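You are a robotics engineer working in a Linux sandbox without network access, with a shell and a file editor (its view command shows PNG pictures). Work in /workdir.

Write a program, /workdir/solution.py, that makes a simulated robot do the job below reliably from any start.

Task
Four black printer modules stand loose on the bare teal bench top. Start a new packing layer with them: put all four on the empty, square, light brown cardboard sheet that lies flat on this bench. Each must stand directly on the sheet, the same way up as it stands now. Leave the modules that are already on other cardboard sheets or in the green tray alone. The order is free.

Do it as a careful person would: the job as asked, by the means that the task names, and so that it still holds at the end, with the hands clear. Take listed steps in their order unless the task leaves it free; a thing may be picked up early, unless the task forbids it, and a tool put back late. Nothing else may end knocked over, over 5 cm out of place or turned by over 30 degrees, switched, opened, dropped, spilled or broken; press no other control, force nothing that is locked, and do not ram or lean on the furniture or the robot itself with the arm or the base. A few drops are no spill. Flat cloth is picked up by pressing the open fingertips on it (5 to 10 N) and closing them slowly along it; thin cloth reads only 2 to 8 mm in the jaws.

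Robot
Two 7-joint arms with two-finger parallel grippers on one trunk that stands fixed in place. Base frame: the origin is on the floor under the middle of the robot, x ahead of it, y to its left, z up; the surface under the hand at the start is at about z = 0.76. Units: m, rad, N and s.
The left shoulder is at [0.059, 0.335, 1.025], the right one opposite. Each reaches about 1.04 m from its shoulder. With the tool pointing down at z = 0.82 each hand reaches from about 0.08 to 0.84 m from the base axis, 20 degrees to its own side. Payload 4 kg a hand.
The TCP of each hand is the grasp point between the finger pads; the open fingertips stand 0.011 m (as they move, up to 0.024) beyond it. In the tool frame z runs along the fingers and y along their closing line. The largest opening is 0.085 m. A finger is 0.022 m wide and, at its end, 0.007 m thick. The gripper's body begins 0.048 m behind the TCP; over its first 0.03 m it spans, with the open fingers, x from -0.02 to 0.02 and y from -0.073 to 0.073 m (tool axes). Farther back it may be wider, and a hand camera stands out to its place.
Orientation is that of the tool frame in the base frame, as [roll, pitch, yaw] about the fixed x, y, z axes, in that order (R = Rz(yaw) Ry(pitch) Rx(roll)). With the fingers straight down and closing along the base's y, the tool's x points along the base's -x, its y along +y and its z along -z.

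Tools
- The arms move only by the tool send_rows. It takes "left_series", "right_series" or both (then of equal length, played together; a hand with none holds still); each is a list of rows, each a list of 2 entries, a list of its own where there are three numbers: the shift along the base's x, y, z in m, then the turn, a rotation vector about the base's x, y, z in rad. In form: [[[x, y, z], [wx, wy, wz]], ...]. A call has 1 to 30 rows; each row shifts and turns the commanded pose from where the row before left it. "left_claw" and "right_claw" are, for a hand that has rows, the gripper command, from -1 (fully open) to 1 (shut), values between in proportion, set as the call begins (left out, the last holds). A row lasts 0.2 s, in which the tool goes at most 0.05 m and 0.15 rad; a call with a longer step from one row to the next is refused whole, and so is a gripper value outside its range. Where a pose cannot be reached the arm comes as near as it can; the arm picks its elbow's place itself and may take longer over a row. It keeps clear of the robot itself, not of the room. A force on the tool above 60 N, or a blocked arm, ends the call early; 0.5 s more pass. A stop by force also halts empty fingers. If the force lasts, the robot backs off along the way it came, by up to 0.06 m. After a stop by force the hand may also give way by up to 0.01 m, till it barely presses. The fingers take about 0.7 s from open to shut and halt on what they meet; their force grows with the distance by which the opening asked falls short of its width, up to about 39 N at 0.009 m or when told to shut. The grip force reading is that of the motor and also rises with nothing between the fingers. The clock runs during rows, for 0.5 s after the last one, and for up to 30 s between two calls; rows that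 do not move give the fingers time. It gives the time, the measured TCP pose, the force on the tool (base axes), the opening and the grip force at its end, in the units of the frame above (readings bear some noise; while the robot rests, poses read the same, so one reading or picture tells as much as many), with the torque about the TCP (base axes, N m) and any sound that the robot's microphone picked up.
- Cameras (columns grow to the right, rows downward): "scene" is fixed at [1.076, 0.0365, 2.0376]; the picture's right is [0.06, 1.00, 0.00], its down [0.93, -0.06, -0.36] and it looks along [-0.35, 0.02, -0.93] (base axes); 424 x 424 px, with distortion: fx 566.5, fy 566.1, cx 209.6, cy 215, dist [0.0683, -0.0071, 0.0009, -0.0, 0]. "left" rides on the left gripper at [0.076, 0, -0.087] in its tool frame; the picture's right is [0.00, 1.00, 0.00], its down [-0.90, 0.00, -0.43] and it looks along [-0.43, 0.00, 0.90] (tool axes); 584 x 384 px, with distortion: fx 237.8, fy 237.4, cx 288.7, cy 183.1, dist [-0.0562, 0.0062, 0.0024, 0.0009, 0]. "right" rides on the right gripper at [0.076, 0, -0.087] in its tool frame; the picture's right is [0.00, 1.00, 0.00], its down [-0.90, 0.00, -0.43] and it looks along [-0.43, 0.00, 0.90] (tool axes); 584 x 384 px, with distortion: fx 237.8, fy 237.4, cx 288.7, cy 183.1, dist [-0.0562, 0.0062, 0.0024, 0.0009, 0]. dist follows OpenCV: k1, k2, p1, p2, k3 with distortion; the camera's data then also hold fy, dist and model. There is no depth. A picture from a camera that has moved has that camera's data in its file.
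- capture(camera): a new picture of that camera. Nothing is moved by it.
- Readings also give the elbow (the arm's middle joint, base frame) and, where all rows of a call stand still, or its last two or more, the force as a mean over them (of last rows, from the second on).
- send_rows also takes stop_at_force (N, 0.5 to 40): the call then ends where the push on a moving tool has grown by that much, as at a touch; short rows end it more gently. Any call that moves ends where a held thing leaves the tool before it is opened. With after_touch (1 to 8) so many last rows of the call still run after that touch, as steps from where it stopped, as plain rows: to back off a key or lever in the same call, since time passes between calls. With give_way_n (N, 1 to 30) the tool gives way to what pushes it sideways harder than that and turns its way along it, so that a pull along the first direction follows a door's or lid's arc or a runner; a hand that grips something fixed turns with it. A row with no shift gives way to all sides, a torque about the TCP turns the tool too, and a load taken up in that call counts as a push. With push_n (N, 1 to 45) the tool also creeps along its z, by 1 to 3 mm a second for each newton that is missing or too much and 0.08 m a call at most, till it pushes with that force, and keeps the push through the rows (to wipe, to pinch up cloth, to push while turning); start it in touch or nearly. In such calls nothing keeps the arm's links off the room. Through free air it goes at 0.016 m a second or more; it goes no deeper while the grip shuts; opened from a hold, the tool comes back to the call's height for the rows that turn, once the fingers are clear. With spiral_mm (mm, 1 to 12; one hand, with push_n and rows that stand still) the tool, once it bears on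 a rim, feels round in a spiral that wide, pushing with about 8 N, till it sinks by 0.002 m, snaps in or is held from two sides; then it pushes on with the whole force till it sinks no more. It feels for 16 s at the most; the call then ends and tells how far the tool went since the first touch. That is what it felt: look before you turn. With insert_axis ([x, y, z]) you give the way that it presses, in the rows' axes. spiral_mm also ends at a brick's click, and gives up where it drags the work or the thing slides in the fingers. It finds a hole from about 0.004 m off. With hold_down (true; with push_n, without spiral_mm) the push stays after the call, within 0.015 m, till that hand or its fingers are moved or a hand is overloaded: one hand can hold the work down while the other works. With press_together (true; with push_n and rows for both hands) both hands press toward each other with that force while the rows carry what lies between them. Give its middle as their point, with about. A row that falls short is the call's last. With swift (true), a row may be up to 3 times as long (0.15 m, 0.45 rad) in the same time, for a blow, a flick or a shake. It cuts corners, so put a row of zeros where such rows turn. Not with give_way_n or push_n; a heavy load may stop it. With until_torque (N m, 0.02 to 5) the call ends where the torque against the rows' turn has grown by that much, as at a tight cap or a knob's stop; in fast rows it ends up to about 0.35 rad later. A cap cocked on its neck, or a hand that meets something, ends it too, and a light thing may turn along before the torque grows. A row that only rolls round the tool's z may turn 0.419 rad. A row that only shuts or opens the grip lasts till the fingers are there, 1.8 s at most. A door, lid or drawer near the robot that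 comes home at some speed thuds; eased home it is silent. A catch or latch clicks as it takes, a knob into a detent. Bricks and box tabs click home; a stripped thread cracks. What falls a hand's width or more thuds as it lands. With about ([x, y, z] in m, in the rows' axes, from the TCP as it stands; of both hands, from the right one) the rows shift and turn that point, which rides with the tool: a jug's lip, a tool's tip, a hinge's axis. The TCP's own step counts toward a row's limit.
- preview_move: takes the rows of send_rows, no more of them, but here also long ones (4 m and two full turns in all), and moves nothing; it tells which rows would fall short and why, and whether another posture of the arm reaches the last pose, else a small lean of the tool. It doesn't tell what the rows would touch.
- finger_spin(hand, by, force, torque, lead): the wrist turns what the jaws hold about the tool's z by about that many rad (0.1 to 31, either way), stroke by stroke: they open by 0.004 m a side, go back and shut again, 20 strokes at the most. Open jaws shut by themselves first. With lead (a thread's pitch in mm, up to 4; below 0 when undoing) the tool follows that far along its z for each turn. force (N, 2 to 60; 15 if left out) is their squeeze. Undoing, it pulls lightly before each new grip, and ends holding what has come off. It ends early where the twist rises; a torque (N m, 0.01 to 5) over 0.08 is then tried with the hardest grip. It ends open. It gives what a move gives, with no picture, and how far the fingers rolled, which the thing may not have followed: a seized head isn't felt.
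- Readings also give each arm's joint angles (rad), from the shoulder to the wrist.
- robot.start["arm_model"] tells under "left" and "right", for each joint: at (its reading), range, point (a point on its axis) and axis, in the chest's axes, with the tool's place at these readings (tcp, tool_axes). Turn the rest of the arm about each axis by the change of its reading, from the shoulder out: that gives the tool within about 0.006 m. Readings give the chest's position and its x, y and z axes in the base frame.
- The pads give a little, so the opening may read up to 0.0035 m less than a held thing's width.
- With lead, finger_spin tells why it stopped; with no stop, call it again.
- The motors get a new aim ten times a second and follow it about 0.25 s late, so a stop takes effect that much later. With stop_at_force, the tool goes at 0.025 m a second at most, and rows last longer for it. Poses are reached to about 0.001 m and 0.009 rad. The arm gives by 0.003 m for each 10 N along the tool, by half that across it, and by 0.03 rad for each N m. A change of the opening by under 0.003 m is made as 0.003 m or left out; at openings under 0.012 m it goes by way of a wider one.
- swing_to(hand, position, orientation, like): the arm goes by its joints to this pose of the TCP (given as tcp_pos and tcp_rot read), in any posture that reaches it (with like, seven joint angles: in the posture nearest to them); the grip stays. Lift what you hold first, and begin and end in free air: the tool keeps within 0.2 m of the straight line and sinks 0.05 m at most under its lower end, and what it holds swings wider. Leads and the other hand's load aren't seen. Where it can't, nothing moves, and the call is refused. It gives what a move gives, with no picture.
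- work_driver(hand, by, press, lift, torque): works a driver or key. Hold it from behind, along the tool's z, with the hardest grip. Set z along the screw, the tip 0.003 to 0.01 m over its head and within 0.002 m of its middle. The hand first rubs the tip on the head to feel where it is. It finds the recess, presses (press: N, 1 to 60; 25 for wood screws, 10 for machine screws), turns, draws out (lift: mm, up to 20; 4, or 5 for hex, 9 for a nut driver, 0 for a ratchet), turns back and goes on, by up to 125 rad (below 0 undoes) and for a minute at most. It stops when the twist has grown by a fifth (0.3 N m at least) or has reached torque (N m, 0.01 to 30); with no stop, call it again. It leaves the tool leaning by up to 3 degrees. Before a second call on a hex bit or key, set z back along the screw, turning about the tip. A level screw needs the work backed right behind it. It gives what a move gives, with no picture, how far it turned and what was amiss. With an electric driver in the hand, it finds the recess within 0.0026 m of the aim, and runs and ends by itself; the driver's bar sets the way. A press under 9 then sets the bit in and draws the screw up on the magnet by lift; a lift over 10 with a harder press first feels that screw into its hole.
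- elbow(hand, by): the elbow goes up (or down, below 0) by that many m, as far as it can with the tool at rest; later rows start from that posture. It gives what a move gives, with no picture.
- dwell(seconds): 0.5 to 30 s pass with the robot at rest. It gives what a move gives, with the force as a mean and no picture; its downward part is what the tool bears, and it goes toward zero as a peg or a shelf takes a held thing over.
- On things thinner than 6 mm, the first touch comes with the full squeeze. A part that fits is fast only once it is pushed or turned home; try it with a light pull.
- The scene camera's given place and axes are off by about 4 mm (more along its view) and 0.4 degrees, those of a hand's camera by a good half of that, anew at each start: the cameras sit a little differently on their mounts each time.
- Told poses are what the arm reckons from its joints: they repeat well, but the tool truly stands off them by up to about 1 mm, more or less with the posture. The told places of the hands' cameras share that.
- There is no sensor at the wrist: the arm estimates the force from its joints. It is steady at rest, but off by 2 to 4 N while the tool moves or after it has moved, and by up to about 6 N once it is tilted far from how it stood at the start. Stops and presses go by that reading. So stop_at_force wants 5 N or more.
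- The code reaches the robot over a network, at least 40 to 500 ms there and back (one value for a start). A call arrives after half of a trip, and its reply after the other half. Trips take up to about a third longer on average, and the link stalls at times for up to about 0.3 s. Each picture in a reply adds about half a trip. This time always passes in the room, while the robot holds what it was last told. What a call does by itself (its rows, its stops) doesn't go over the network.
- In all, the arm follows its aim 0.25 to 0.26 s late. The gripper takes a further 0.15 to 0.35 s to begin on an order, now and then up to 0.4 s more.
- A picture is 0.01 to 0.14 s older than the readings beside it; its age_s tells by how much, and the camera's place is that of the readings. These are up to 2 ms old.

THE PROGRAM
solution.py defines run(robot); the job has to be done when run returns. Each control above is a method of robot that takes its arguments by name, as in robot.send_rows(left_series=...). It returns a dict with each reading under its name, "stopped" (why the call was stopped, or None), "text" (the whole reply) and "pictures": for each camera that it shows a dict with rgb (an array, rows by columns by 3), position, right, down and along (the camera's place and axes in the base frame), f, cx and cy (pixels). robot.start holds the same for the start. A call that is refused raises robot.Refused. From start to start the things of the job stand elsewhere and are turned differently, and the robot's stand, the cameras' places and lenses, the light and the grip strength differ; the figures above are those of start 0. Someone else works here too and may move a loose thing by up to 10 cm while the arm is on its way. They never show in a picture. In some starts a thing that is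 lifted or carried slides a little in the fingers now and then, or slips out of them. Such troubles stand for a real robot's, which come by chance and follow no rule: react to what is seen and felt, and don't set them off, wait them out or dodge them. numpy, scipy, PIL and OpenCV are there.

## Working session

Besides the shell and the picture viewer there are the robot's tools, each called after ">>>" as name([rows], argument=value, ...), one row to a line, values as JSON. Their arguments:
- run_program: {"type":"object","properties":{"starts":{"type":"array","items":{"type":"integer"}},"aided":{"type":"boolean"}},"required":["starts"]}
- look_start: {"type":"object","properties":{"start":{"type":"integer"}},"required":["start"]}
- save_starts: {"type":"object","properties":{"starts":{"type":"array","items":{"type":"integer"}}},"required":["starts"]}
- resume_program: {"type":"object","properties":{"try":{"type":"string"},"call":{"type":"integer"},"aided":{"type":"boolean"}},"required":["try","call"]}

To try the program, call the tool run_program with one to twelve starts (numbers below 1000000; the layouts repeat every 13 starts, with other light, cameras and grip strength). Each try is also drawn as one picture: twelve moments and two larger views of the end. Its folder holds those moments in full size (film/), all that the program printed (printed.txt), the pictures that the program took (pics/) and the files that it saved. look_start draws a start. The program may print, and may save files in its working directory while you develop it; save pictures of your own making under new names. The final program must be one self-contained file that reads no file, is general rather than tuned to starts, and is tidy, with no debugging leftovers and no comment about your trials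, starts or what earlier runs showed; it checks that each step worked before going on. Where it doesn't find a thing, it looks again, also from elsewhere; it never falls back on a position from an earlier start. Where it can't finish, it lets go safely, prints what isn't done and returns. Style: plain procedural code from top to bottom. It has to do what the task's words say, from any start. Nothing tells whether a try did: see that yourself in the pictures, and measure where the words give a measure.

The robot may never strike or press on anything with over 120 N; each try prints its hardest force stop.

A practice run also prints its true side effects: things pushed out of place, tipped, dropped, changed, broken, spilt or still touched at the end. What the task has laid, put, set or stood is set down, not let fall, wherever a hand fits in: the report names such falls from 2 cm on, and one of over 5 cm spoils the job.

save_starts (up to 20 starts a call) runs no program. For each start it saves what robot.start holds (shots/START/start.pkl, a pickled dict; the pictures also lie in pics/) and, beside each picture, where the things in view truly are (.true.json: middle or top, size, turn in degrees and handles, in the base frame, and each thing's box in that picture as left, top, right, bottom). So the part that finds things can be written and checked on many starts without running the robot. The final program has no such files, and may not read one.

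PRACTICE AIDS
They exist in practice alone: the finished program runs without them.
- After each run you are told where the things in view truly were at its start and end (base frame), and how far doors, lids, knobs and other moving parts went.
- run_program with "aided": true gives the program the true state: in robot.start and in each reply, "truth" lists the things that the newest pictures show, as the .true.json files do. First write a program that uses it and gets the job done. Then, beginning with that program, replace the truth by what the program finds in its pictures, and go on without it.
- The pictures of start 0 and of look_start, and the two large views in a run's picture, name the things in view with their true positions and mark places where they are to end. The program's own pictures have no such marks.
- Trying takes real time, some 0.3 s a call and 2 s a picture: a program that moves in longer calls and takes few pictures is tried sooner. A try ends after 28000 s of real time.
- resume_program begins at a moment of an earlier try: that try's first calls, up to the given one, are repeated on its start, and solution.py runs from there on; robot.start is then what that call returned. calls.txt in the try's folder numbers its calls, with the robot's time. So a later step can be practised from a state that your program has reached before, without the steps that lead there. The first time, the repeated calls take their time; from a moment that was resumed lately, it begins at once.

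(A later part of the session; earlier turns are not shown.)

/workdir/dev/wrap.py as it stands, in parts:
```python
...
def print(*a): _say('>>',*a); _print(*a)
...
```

View /workdir/runs/017_start6002/film.png

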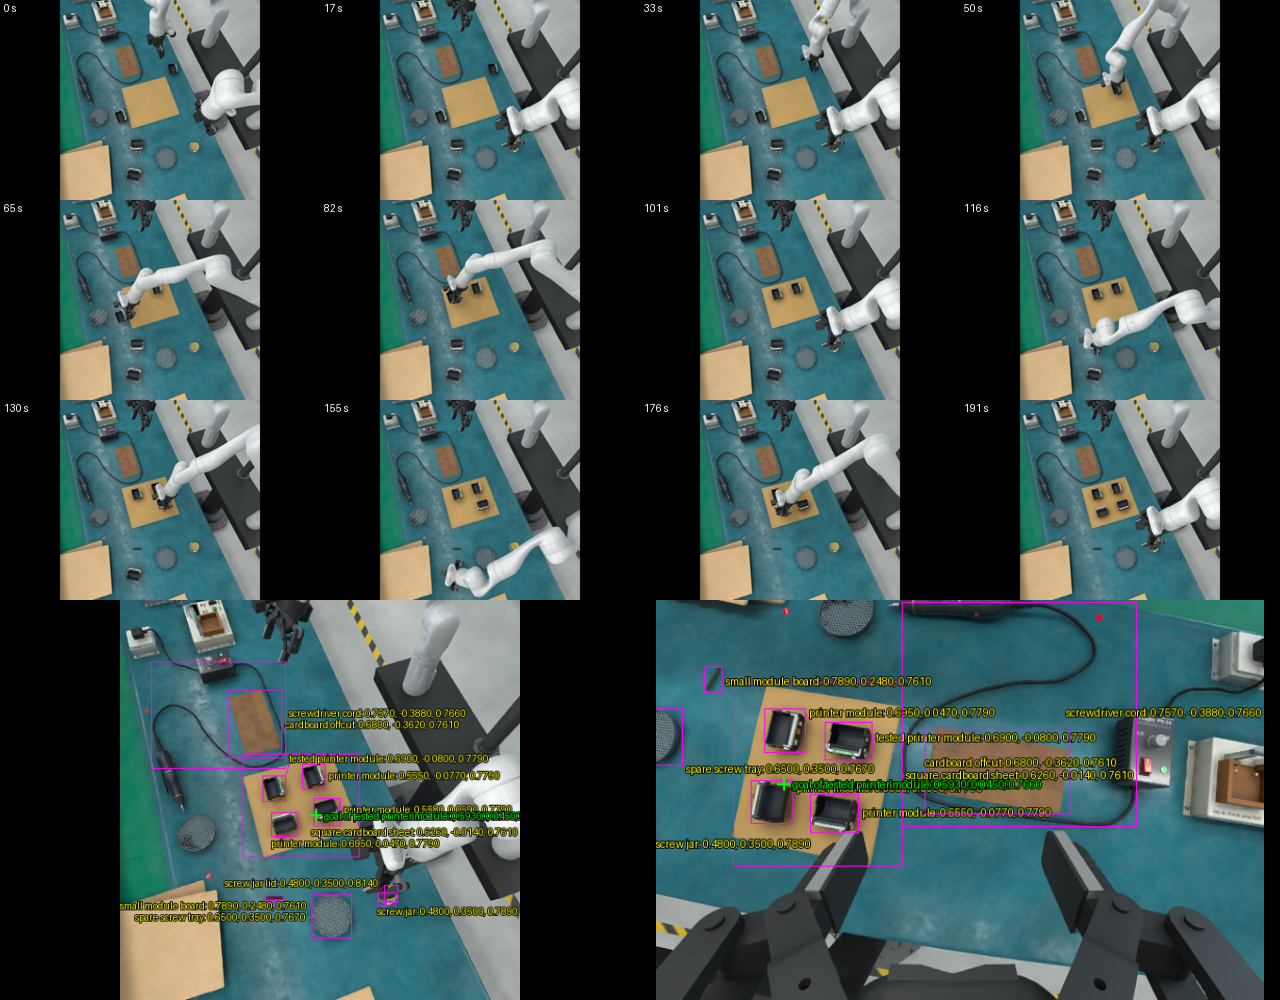

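>>> run_program(starts=[71011,71012,71013,71014,71015,71016,71017,71018,71019,71020,71021,71022])

```text
start 71011: the program ran to its end; ended at 182 s after 158 calls; force stops 0; side effects: none; picture: runs/018_start71011/film.png
truly, at the start (base frame, m): printer module middle [0.483, -0.398, 0.776], turned -11.0 degrees; square cardboard sheet middle [0.661, 0.078, 0.761], turned 14.0 degrees; printer module middle [0.842, 0.383, 0.776], turned 145.0 degrees; printer module middle [0.882, 0.058, 0.776], turned -166.0 degrees; tested printer module middle [0.877, -0.091, 0.776], turned -109.0 degrees; screw jar lid middle [0.53, 0.35, 0.814], turned -90.0 degrees; screw jar middle [0.53, 0.35, 0.789], turned -90.0 degrees; cardboard offcut middle [0.73, -0.362, 0.761], turned -91.0 degrees
truly, at the end (base frame, m): printer module middle [0.612, 0.001, 0.779], turned 14.0 degrees; square cardboard sheet middle [0.661, 0.078, 0.761], turned 14.0 degrees; printer module middle [0.581, 0.121, 0.779], turned -166.0 degrees; printer module middle [0.712, 0.144, 0.779], turned -164.0 degrees; tested printer module middle [0.744, 0.033, 0.779], turned -77.0 degrees; screw jar lid middle [0.53, 0.35, 0.814], turned -90.0 degrees; screw jar middle [0.53, 0.35, 0.789], turned -90.0 degrees; spare screw tray middle [0.7, 0.35, 0.767], turned -90.0 degrees; cardboard offcut middle [0.73, -0.362, 0.761], turned -91.0 degrees; screwdriver cord middle [0.807, -0.388, 0.766]
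truly, parts that move: supply switch turns from -11 (shut) to 11 (open) degrees: 11 at the start, 11 to 11 on the way, 11 at the end; screwdriver speed dial turns from -50 (shut) to 50 (open) degrees: 50 at the start, 50 to 50 on the way, 50 at the end; start lever turns from 0 (shut) to 5 (open) degrees: -0 at the start, -0 to -0 on the way, -0 at the end; screwdriver bit turns from 0 (shut) to 360 (open) degrees: 0 at the start, 0 to 0 on the way, 0 at the end
Done: all four modules stand on the sheet.

start 71012: the program ran to its end; ended at 213 s after 162 calls; force stops 0; side effects: none; picture: runs/018_start71012/film.png
truly, at the start (base frame, m): printer module middle [0.412, -0.141, 0.776], turned -96.0 degrees; square cardboard sheet middle [0.704, 0.163, 0.761], turned 179.0 degrees; printer module middle [0.889, 0.427, 0.776], turned 45.0 degrees; printer module middle [0.91, 0.15, 0.776], turned -70.0 degrees; tested printer module middle [0.696, -0.072, 0.776], turned 43.0 degrees; screw jar lid middle [0.53, 0.4, 0.814], turned -90.0 degrees; screw jar middle [0.53, 0.4, 0.789], turned -90.0 degrees; cardboard offcut middle [0.73, -0.312, 0.761], turned -91.0 degrees; screwdriver cord middle [0.807, -0.338, 0.766]; spare screw tray middle [0.7, 0.4, 0.767], turned -90.0 degrees
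truly, at the end (base frame, m): printer module middle [0.637, 0.228, 0.779], turned -89.0 degrees; square cardboard sheet middle [0.704, 0.163, 0.761], turned 179.0 degrees; printer module middle [0.776, 0.227, 0.779], turned -2.0 degrees; printer module middle [0.784, 0.101, 0.779], turned -91.0 degrees; tested printer module middle [0.636, 0.103, 0.779], turned 89.0 degrees; screw jar lid middle [0.53, 0.4, 0.814], turned -90.0 degrees; screw jar middle [0.53, 0.4, 0.789], turned -90.0 degrees; spare screw tray middle [0.7, 0.4, 0.767], turned -90.0 degrees; cardboard offcut middle [0.73, -0.312, 0.761], turned -91.0 degrees; screwdriver cord middle [0.807, -0.338, 0.766]; supply switch middle [0.767, -0.558, 0.819], turned to 11.0 degrees (shut -11.0, open 11.0)
truly, parts that move: supply switch turns from -11 (shut) to 11 (open) degrees: 11 at the start, 11 to 11 on the way, 11 at the end; start lever turns from 0 (shut) to 5 (open) degrees: -0 at the start, -0 to -0 on the way, -0 at the end; screwdriver bit turns from 0 (shut) to 360 (open) degrees: 0 at the start, 0 to 0 on the way, 0 at the end
A module may rest on its nose; stroking it level.
A module may rest on its nose; stroking it level.
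Done: all four modules stand on the sheet.

start 71013: the program ran to its end; ended at 220 s after 162 calls; force stops 0; side effects: none; picture: runs/018_start71013/film.png
truly, at the start (base frame, m): printer module middle [0.601, -0.187, 0.776], turned 119.0 degrees; square cardboard sheet middle [0.741, 0.108, 0.761], turned -171.0 degrees; printer module middle [0.954, 0.19, 0.776], turned 33.0 degrees; printer module middle [0.942, 0.08, 0.776], turned -90.0 degrees; tested printer module middle [0.937, -0.033, 0.776], turned 26.0 degrees; screw jar lid middle [0.58, 0.4, 0.814], turned -90.0 degrees; screw jar middle [0.58, 0.4, 0.789], turned -90.0 degrees; spare screw tray middle [0.75, 0.4, 0.767], turned -90.0 degrees
truly, at the end (base frame, m): printer module middle [0.68, 0.044, 0.779], turned -171.0 degrees; square cardboard sheet middle [0.741, 0.108, 0.761], turned -171.0 degrees; printer module middle [0.797, 0.18, 0.779], turned 11.0 degrees; printer module middle [0.67, 0.159, 0.779], turned -81.0 degrees; tested printer module middle [0.819, 0.056, 0.779], turned 10.0 degrees; screw jar lid middle [0.58, 0.4, 0.814], turned -90.0 degrees; screw jar middle [0.58, 0.4, 0.789], turned -90.0 degrees; spare screw tray middle [0.75, 0.4, 0.767], turned -90.0 degrees; cardboard offcut middle [0.78, -0.312, 0.761], turned -91.0 degrees
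truly, parts that move: supply switch turns from -11 (shut) to 11 (open) degrees: 11 at the start, 11 to 11 on the way, 11 at the end; start lever turns from 0 (shut) to 5 (open) degrees: -0 at the start, -0 to -0 on the way, -0 at the end; screwdriver bit turns from 0 (shut) to 360 (open) degrees: 0 at the start, 0 to 0 on the way, 0 at the end; direction switch slides from 0 (shut) to 8 (open) mm: -0 at the start, -0 to -0 on the way, -0 at the end
The module slipped or did not get to its slot; looking again.
A module may rest on its nose; stroking it level.
Done: all four modules stand on the sheet.

start 71014: the program ran to its end; ended at 188 s after 159 calls; force stops 0; side effects: none; picture: runs/018_start71014/film.png
truly, at the start (base frame, m): printer module middle [0.446, -0.314, 0.776], turned -10.0 degrees; square cardboard sheet middle [0.679, 0.047, 0.761], turned 4.0 degrees; printer module middle [0.826, 0.358, 0.776], turned -115.0 degrees; printer module middle [0.906, 0.22, 0.776], turned -102.0 degrees; tested printer module middle [0.872, -0.083, 0.776], turned 123.0 degrees; screw jar lid middle [0.53, 0.35, 0.814], turned -90.0 degrees; screw jar middle [0.53, 0.35, 0.789], turned -90.0 degrees; spare screw tray middle [0.7, 0.35, 0.767], turned -90.0 degrees; cardboard offcut middle [0.73, -0.362, 0.761], turned -91.0 degrees; screwdriver cord middle [0.807, -0.388, 0.766]
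truly, at the end (base frame, m): printer module middle [0.61, 0.106, 0.779], turned 4.0 degrees; square cardboard sheet middle [0.679, 0.047, 0.761], turned 4.0 degrees; printer module middle [0.752, -0.01, 0.779], turned -86.0 degrees; printer module middle [0.755, 0.115, 0.779], turned -87.0 degrees; tested printer module middle [0.618, -0.019, 0.779], turned 94.0 degrees; screw jar lid middle [0.53, 0.35, 0.814], turned -90.0 degrees; screw jar middle [0.53, 0.35, 0.789], turned -90.0 degrees; spare screw tray middle [0.7, 0.35, 0.767], turned -90.0 degrees; cardboard offcut middle [0.73, -0.362, 0.761], turned -91.0 degrees; screwdriver cord middle [0.807, -0.388, 0.766]
truly, parts that move: start lever turns from 0 (shut) to 5 (open) degrees: -0 at the start, -0 to -0 on the way, -0 at the end; screwdriver bit turns from 0 (shut) to 360 (open) degrees: 0 at the start, 0 to 0 on the way, 0 at the end; supply switch turns from -11 (shut) to 11 (open) degrees: 11 at the start, 11 to 11 on the way, 11 at the end
Done: all four modules stand on the sheet.

start 71015: the program ran to its end; ended at 173 s after 141 calls; force stops 0; side effects: none; picture: runs/018_start71015/film.png
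truly, at the start (base frame, m): printer module middle [0.398, -0.185, 0.776], turned 84.0 degrees; square cardboard sheet middle [0.626, -0.014, 0.761], turned 178.0 degrees; printer module middle [0.841, 0.369, 0.776], turned 150.0 degrees; printer module middle [0.786, 0.238, 0.776], turned -18.0 degrees; tested printer module middle [0.825, 0.032, 0.776], turned 96.0 degrees; screw jar lid middle [0.48, 0.35, 0.814], turned -90.0 degrees; screw jar middle [0.48, 0.35, 0.789], turned -90.0 degrees; spare screw tray middle [0.65, 0.35, 0.767], turned -90.0 degrees; printer module middle [0.793, 0.59, 0.779], turned 90.0 degrees; small module board middle [0.812, 0.59, 0.786], turned 90.0 degrees; printer module middle [0.725, 0.671, 0.779], turned 93.0 degrees; small module board middle [0.745, 0.672, 0.786], turned 93.0 degrees
truly, at the end (base frame, m): printer module middle [0.555, -0.073, 0.779], turned 90.0 degrees; square cardboard sheet middle [0.626, -0.014, 0.761], turned 178.0 degrees; printer module middle [0.694, 0.047, 0.779], turned 177.0 degrees; printer module middle [0.56, 0.062, 0.779], turned -2.0 degrees; tested printer module middle [0.689, -0.077, 0.779], turned 89.0 degrees; screw jar lid middle [0.48, 0.35, 0.814], turned -90.0 degrees; screw jar middle [0.48, 0.35, 0.789], turned -90.0 degrees; spare screw tray middle [0.65, 0.35, 0.767], turned -90.0 degrees; cardboard offcut middle [0.68, -0.362, 0.761], turned -91.0 degrees; screwdriver cord middle [0.757, -0.388, 0.766]; small module board middle [0.789, 0.248, 0.761], turned -18.0 degrees
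truly, parts that move: start lever turns from 0 (shut) to 5 (open) degrees: -0 at the start, -0 to -0 on the way, -0 at the end; direction switch slides from 0 (shut) to 8 (open) mm: -0 at the start, -0 to -0 on the way, -0 at the end
Done: all four modules stand on the sheet.

start 71016: the program ran to its end; ended at 200 s after 149 calls; force stops 0; side effects: none; picture: runs/018_start71016/film.png
truly, at the start (base frame, m): printer module middle [0.572, -0.277, 0.776], turned -1.0 degrees; square cardboard sheet middle [0.654, 0.123, 0.761], turned -123.0 degrees; printer module middle [0.902, 0.215, 0.776], turned -153.0 degrees; printer module middle [0.877, 0.115, 0.776], turned -80.0 degrees; tested printer module middle [0.898, -0.035, 0.776], turned -95.0 degrees; screw jar lid middle [0.53, 0.4, 0.814], turned -90.0 degrees; screw jar middle [0.53, 0.4, 0.789], turned -90.0 degrees; spare screw tray middle [0.7, 0.4, 0.767], turned -90.0 degrees; cardboard offcut middle [0.73, -0.312, 0.761], turned -91.0 degrees; screwdriver cord middle [0.807, -0.338, 0.766]
truly, at the end (base frame, m): printer module middle [0.567, 0.105, 0.779], turned -34.0 degrees; square cardboard sheet middle [0.654, 0.123, 0.761], turned -123.0 degrees; printer module middle [0.745, 0.149, 0.779], turned 148.0 degrees; printer module middle [0.65, 0.21, 0.779], turned -122.0 degrees; tested printer module middle [0.674, 0.035, 0.779], turned -122.0 degrees; screw jar lid middle [0.53, 0.4, 0.814], turned -90.0 degrees; screw jar middle [0.53, 0.4, 0.789], turned -90.0 degrees; spare screw tray middle [0.7, 0.4, 0.767], turned -90.0 degrees; cardboard offcut middle [0.73, -0.312, 0.761], turned -91.0 degrees; screwdriver cord middle [0.807, -0.338,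 0.766]; supply switch middle [0.767, -0.558, 0.819], turned to 11.0 degrees (shut -11.0, open 11.0)
truly, parts that move: supply switch turns from -11 (shut) to 11 (open) degrees: 11 at the start, 11 to 11 on the way, 11 at the end; screwdriver speed dial turns from -50 (shut) to 50 (open) degrees: 50 at the start, 50 to 50 on the way, 50 at the end; screwdriver bit turns from 0 (shut) to 360 (open) degrees: 0 at the start, 0 to 0 on the way, 0 at the end; start lever turns from 0 (shut) to 5 (open) degrees: -0 at the start, -0 to -0 on the way, -0 at the end; direction switch slides from 0 (shut) to 8 (open) mm: -0 at the start, -0 to -0 on the way, -0 at the end
Done: all four modules stand on the sheet.

start 71017: the program ran to its end; ended at 240 s after 170 calls; force stops 0; side effects: none; picture: runs/018_start71017/film.png
truly, at the start (base frame, m): printer module middle [0.584, -0.152, 0.776], turned 63.0 degrees; square cardboard sheet middle [0.676, 0.121, 0.761], turned 92.0 degrees; printer module middle [0.873, 0.433, 0.776], turned 106.0 degrees; printer module middle [0.903, 0.155, 0.776], turned -88.0 degrees; tested printer module middle [0.92, -0.088, 0.776], turned -170.0 degrees; screw jar lid middle [0.53, 0.4, 0.814], turned -90.0 degrees; screw jar middle [0.53, 0.4, 0.789], turned -90.0 degrees; cardboard offcut middle [0.73, -0.312, 0.761], turned -91.0 degrees; screwdriver cord middle [0.807, -0.338, 0.766]; spare screw tray middle [0.7, 0.4, 0.767], turned -90.0 degrees
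truly, at the end (base frame, m): printer module middle [0.615, 0.051, 0.779], turned 91.0 degrees; square cardboard sheet middle [0.676, 0.121, 0.761], turned 92.0 degrees; printer module middle [0.61, 0.187, 0.779], turned 91.0 degrees; printer module middle [0.746, 0.19, 0.779], turned -89.0 degrees; tested printer module middle [0.741, 0.062, 0.779], turned -179.0 degrees; screw jar lid middle [0.53, 0.4, 0.814], turned -90.0 degrees; screw jar middle [0.53, 0.4, 0.789], turned -90.0 degrees; spare screw tray middle [0.7, 0.4, 0.767], turned -90.0 degrees; cardboard offcut middle [0.73, -0.312, 0.761], turned -91.0 degrees; screwdriver cord middle [0.807, -0.338, 0.766]; supply switch middle [0.767, -0.558, 0.819], turned to 11.0 degrees (shut -11.0, open 11.0)
truly, parts that move: supply switch turns from -11 (shut) to 11 (open) degrees: 11 at the start, 11 to 11 on the way, 11 at the end; start lever turns from 0 (shut) to 5 (open) degrees: -0 at the start, -0 to -0 on the way, -0 at the end; screwdriver bit turns from 0 (shut) to 360 (open) degrees: 0 at the start, 0 to 0 on the way, 0 at the end; direction switch slides from 0 (shut) to 8 (open) mm: -0 at the start, -0 to -0 on the way, -0 at the end
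The module slipped or did not get to its slot; looking again.
A module may rest on its nose; stroking it level.
Done: all four modules stand on the sheet.

start 71018: the program ran to its end; ended at 206 s after 150 calls; force stops 0; side effects: none; picture: runs/018_start71018/film.png
truly, at the start (base frame, m): printer module middle [0.517, -0.343, 0.776], turned -77.0 degrees; square cardboard sheet middle [0.656, 0.064, 0.761], turned -69.0 degrees; printer module middle [0.923, 0.345, 0.776], turned -120.0 degrees; printer module middle [0.892, 0.034, 0.776], turned 174.0 degrees; tested printer module middle [0.892, -0.101, 0.776], turned -32.0 degrees; screw jar lid middle [0.53, 0.35, 0.814], turned -90.0 degrees; screw jar middle [0.53, 0.35, 0.789], turned -90.0 degrees; spare screw tray middle [0.7, 0.35, 0.767], turned -90.0 degrees; cardboard offcut middle [0.73, -0.362, 0.761], turned -91.0 degrees; screwdriver cord middle [0.807, -0.388, 0.766]
truly, at the end (base frame, m): printer module middle [0.621, -0.024, 0.779], turned -69.0 degrees; square cardboard sheet middle [0.656, 0.064, 0.761], turned -69.0 degrees; printer module middle [0.69, 0.149, 0.779], turned -70.0 degrees; printer module middle [0.576, 0.093, 0.779], turned -158.0 degrees; tested printer module middle [0.741, 0.023, 0.779], turned -69.0 degrees; screw jar lid middle [0.53, 0.35, 0.814], turned -90.0 degrees; screw jar middle [0.53, 0.35, 0.789], turned -90.0 degrees; spare screw tray middle [0.7, 0.35, 0.767], turned -90.0 degrees; cardboard offcut middle [0.73, -0.362, 0.761], turned -91.0 degrees; screwdriver cord middle [0.807, -0.388, 0.766]
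truly, parts that move: supply switch turns from -11 (shut) to 11 (open) degrees: 11 at the start, 11 to 11 on the way, 11 at the end; screwdriver speed dial turns from -50 (shut) to 50 (open) degrees: 50 at the start, 50 to 50 on the way, 50 at the end; start lever turns from 0 (shut) to 5 (open) degrees: -0 at the start, -0 to -0 on the way, -0 at the end; direction switch slides from 0 (shut) to 8 (open) mm: -0 at the start, -0 to -0 on the way, -0 at the end; screwdriver bit turns from 0 (shut) to 360 (open) degrees: 0 at the start, 0 to 0 on the way, 0 at the end
Done: all four modules stand on the sheet.

start 71019: the program ran to its end; ended at 198 s after 151 calls; force stops 0; side effects: none; picture: runs/018_start71019/film.png
truly, at the start (base frame, m): printer module middle [0.598, -0.169, 0.776], turned 104.0 degrees; square cardboard sheet middle [0.678, 0.065, 0.761], turned -90.0 degrees; printer module middle [0.87, 0.318, 0.776], turned -167.0 degrees; printer module middle [0.872, 0.057, 0.776], turned -155.0 degrees; tested printer module middle [0.889, -0.068, 0.776], turned -131.0 degrees; screw jar lid middle [0.53, 0.35, 0.814], turned -90.0 degrees; screw jar middle [0.53, 0.35, 0.789], turned -90.0 degrees; cardboard offcut middle [0.73, -0.362, 0.761], turned -91.0 degrees; spare screw tray middle [0.7, 0.35, 0.767], turned -90.0 degrees; screwdriver cord middle [0.807, -0.388, 0.766]
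truly, at the end (base frame, m): printer module middle [0.619, -0.005, 0.779], turned 92.0 degrees; square cardboard sheet middle [0.678, 0.065, 0.761], turned -90.0 degrees; printer module middle [0.615, 0.131, 0.779], turned -177.0 degrees; printer module middle [0.74, 0.122, 0.779], turned 179.0 degrees; tested printer module middle [0.74, -0.005, 0.779], turned -178.0 degrees; screw jar lid middle [0.53, 0.35, 0.814], turned -90.0 degrees; screw jar middle [0.53, 0.35, 0.789], turned -90.0 degrees; spare screw tray middle [0.7, 0.35, 0.767], turned -90.0 degrees; cardboard offcut middle [0.73, -0.362, 0.761], turned -91.0 degrees; screwdriver cord middle [0.807, -0.388, 0.766]
truly, parts that move: start lever turns from 0 (shut) to 5 (open) degrees: -0 at the start, -0 to -0 on the way, -0 at the end; screwdriver bit turns from 0 (shut) to 360 (open) degrees: 0 at the start, 0 to 0 on the way, 0 at the end
The module slipped or did not get to its slot; looking again.
Done: all four modules stand on the sheet.

start 71020: the program ran to its end; ended at 178 s after 147 calls; force stops 0; side effects: none; picture: runs/018_start71020/film.png
truly, at the start (base frame, m): printer module middle [0.567, -0.4, 0.776], turned 52.0 degrees; square cardboard sheet middle [0.671, 0.052, 0.761], turned 92.0 degrees; printer module middle [0.882, 0.278, 0.776], turned -51.0 degrees; printer module middle [0.876, 0.037, 0.776], turned 109.0 degrees; tested printer module middle [0.886, -0.125, 0.776], turned 93.0 degrees; screw jar lid middle [0.53, 0.35, 0.814], turned -90.0 degrees; screw jar middle [0.53, 0.35, 0.789], turned -90.0 degrees; cardboard offcut middle [0.73, -0.362, 0.761], turned -91.0 degrees; spare screw tray middle [0.7, 0.35, 0.767],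 turned -90.0 degrees; screwdriver cord middle [0.807, -0.388, 0.766]
truly, at the end (base frame, m): printer module middle [0.611, -0.016, 0.779], turned 91.0 degrees; square cardboard sheet middle [0.671, 0.052, 0.761], turned 92.0 degrees; printer module middle [0.608, 0.122, 0.779], turned -88.0 degrees; printer module middle [0.722, 0.128, 0.779], turned 92.0 degrees; tested printer module middle [0.738, -0.009, 0.779], turned 93.0 degrees; screw jar lid middle [0.53, 0.35, 0.814], turned -90.0 degrees; screw jar middle [0.53, 0.35, 0.789], turned -90.0 degrees; spare screw tray middle [0.7, 0.35, 0.767], turned -90.0 degrees; cardboard offcut middle [0.73, -0.362, 0.761], turned -91.0 degrees; screwdriver cord middle [0.807, -0.388, 0.766]
truly, parts that move: supply switch turns from -11 (shut) to 11 (open) degrees: 11 at the start, 11 to 11 on the way, 11 at the end; screwdriver speed dial turns from -50 (shut) to 50 (open) degrees: 50 at the start, 50 to 50 on the way, 50 at the end; start lever turns from 0 (shut) to 5 (open) degrees: -0 at the start, -0 to -0 on the way, -0 at the end; screwdriver bit turns from 0 (shut) to 360 (open) degrees: 0 at the start, 0 to 0 on the way, 0 at the end; direction switch slides from 0 (shut) to 8 (open) mm: -0 at the start, -0 to -0 on the way, -0 at the end
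Done: all four modules stand on the sheet.

start 71021: the program ran to its end; ended at 247 s after 163 calls; force stops 0; side effects: none; picture: runs/018_start71021/film.png
truly, at the start (base frame, m): printer module middle [0.474, -0.235, 0.776], turned 145.0 degrees; square cardboard sheet middle [0.678, 0.065, 0.761], turned -90.0 degrees; printer module middle [0.883, 0.204, 0.776], turned 8.0 degrees; printer module middle [0.884, 0.058, 0.776], turned -143.0 degrees; tested printer module middle [0.819, -0.134, 0.776], turned 82.0 degrees; screw jar lid middle [0.53, 0.35, 0.814], turned -90.0 degrees; screw jar middle [0.53, 0.35, 0.789], turned -90.0 degrees; spare screw tray middle [0.7, 0.35, 0.767], turned -90.0 degrees; cardboard offcut middle [0.73, -0.362, 0.761], turned -91.0 degrees; screwdriver cord middle [0.807, -0.388, 0.766]
truly, at the end (base frame, m): printer module middle [0.613, 0.138, 0.779], turned 180.0 degrees; square cardboard sheet middle [0.678, 0.065, 0.761], turned -90.0 degrees; printer module middle [0.744, 0.138, 0.779], turned 1.0 degrees; printer module middle [0.629, -0.002, 0.779], turned -89.0 degrees; tested printer module middle [0.752, 0.001, 0.779], turned 91.0 degrees; screw jar lid middle [0.53, 0.35, 0.814], turned -90.0 degrees; screw jar middle [0.53, 0.35, 0.789], turned -90.0 degrees; spare screw tray middle [0.7, 0.35, 0.767], turned -90.0 degrees; cardboard offcut middle [0.73, -0.362, 0.761], turned -91.0 degrees; screwdriver cord middle [0.807, -0.388, 0.766]
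truly, parts that move: start lever turns from 0 (shut) to 5 (open) degrees: -0 at the start, -0 to -0 on the way, -0 at the end; screwdriver bit turns from 0 (shut) to 360 (open) degrees: 0 at the start, 0 to 0 on the way, 0 at the end; direction switch slides from 0 (shut) to 8 (open) mm: -0 at the start, -0 to -0 on the way, -0 at the end
The module slipped or did not get to its slot; looking again.
A module may rest on its nose; stroking it level.
Done: all four modules stand on the sheet.

start 71022: the program ran to its end; ended at 252 s after 138 calls; force stops 0; side effects: none; picture: runs/018_start71022/film.png
truly, at the start (base frame, m): printer module middle [0.487, -0.067, 0.776], turned 158.0 degrees; square cardboard sheet middle [0.781, 0.115, 0.761], turned -150.0 degrees; printer module middle [0.923, 0.433, 0.776], turned 176.0 degrees; printer module middle [0.97, 0.156, 0.776], turned 96.0 degrees; tested printer module middle [0.89, -0.075, 0.776], turned -3.0 degrees; screw jar lid middle [0.58, 0.4, 0.814], turned -90.0 degrees; screw jar middle [0.58, 0.4, 0.789], turned -90.0 degrees; cardboard offcut middle [0.78, -0.312, 0.761], turned -91.0 degrees; spare screw tray middle [0.75, 0.4, 0.767], turned -90.0 degrees
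truly, at the end (base frame, m): printer module middle [0.689, 0.134, 0.779], turned -149.0 degrees; square cardboard sheet middle [0.781, 0.115, 0.761], turned -151.0 degrees; printer module middle [0.81, 0.203, 0.779], turned -149.0 degrees; printer module middle [0.868, 0.091, 0.779], turned 119.0 degrees; tested printer module middle [0.752, 0.028, 0.779], turned 31.0 degrees; screw jar lid middle [0.58, 0.4, 0.814], turned -90.0 degrees; screw jar middle [0.58, 0.4, 0.789], turned -90.0 degrees; spare screw tray middle [0.75, 0.4, 0.767], turned -90.0 degrees; cardboard offcut middle [0.78, -0.312, 0.761], turned -91.0 degrees
truly, parts that move: start lever turns from 0 (shut) to 5 (open) degrees: -0 at the start, -0 to -0 on the way, -0 at the end; screwdriver bit turns from 0 (shut) to 360 (open) degrees: 0 at the start, 0 to 0 on the way, 0 at the end; direction switch slides from 0 (shut) to 8 (open) mm: -0 at the start, -0 to -0 on the way, -0 at the end
Done: all four modules stand on the sheet.
```

View /workdir/runs/017_start6009/film.png

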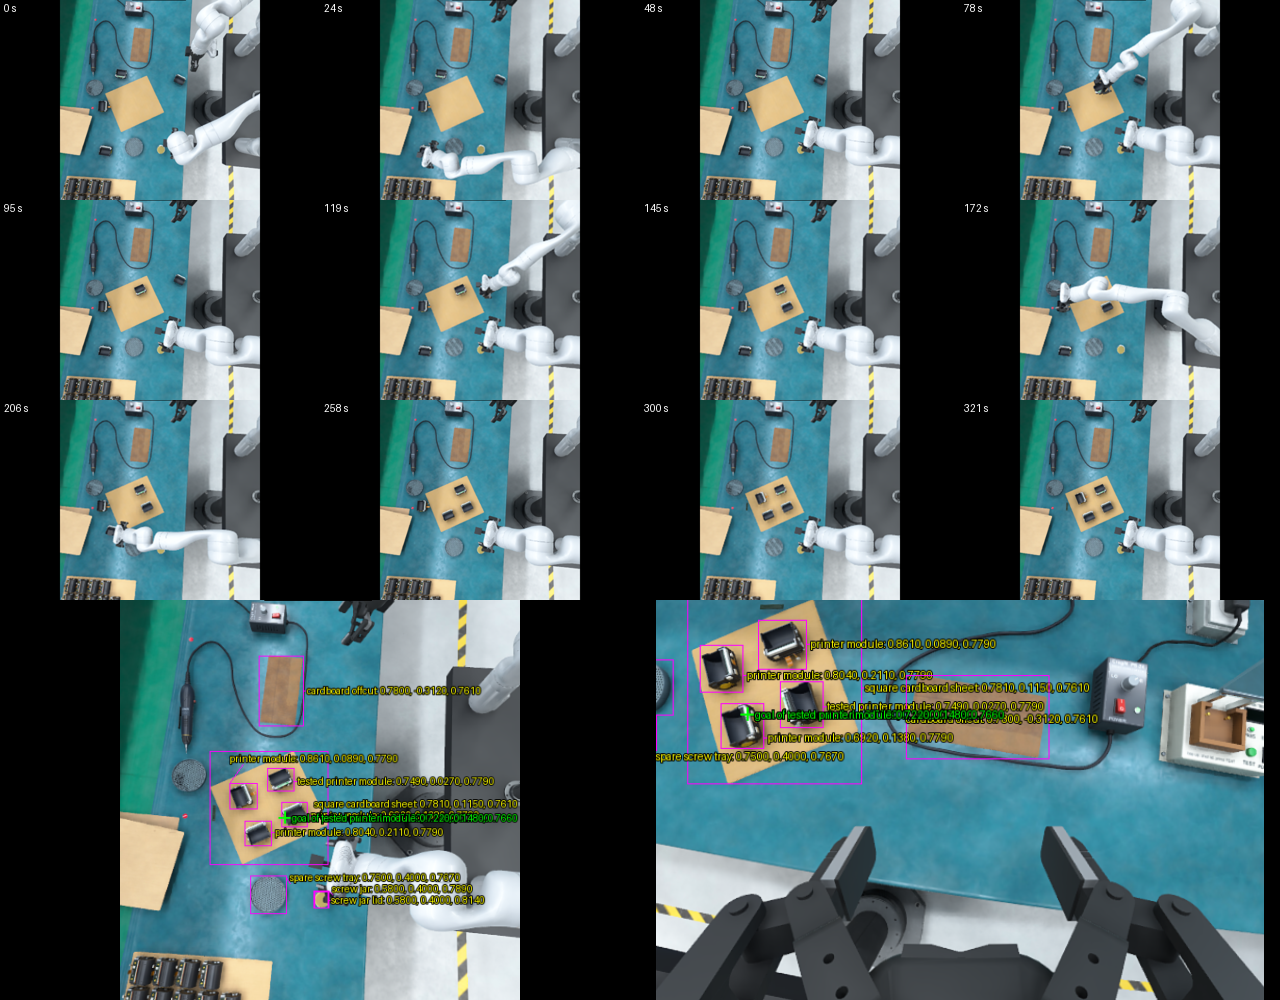

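```bash
cd /workdir && cmp solution.py runs/018_start71022/solution.py && cmp solution.py runs/017_start6000/solution.py && echo same; grep -nE "open\(|pickle|truth|imwrite|\.save|time\." solution.py; echo slips $(cat runs/01[78]*/printed.txt | grep -c slipped) in $(grep -l slipped runs/01[78]*/printed.txt | wc -l); echo strokes in $(grep -l stroking runs/01[78]*/printed.txt | wc -l); cat runs/01[78]*/printed.txt | sort | uniq -c; python - <<'EOF'
import ast,re
src=open('solution.py').read(); t=ast.parse(src)
names=[n.name for n in t.body if isinstance(n,ast.FunctionDef)]+[x.id for n in t.body if isinstance(n,ast.Assign) for tg in n.targets for x in ast.walk(tg) if isinstance(x,ast.Name)]
print('unused:',[n for n in names if len(re.findall(r'\b'+n+r'\b',src))<2])
EOF
```

```text
same
slips 9 in 6
strokes in 7
     10 A module may rest on its nose; stroking it level.
     24 Done: all four modules stand on the sheet.
      9 The module slipped or did not get to its slot; looking again.
unused: []
```

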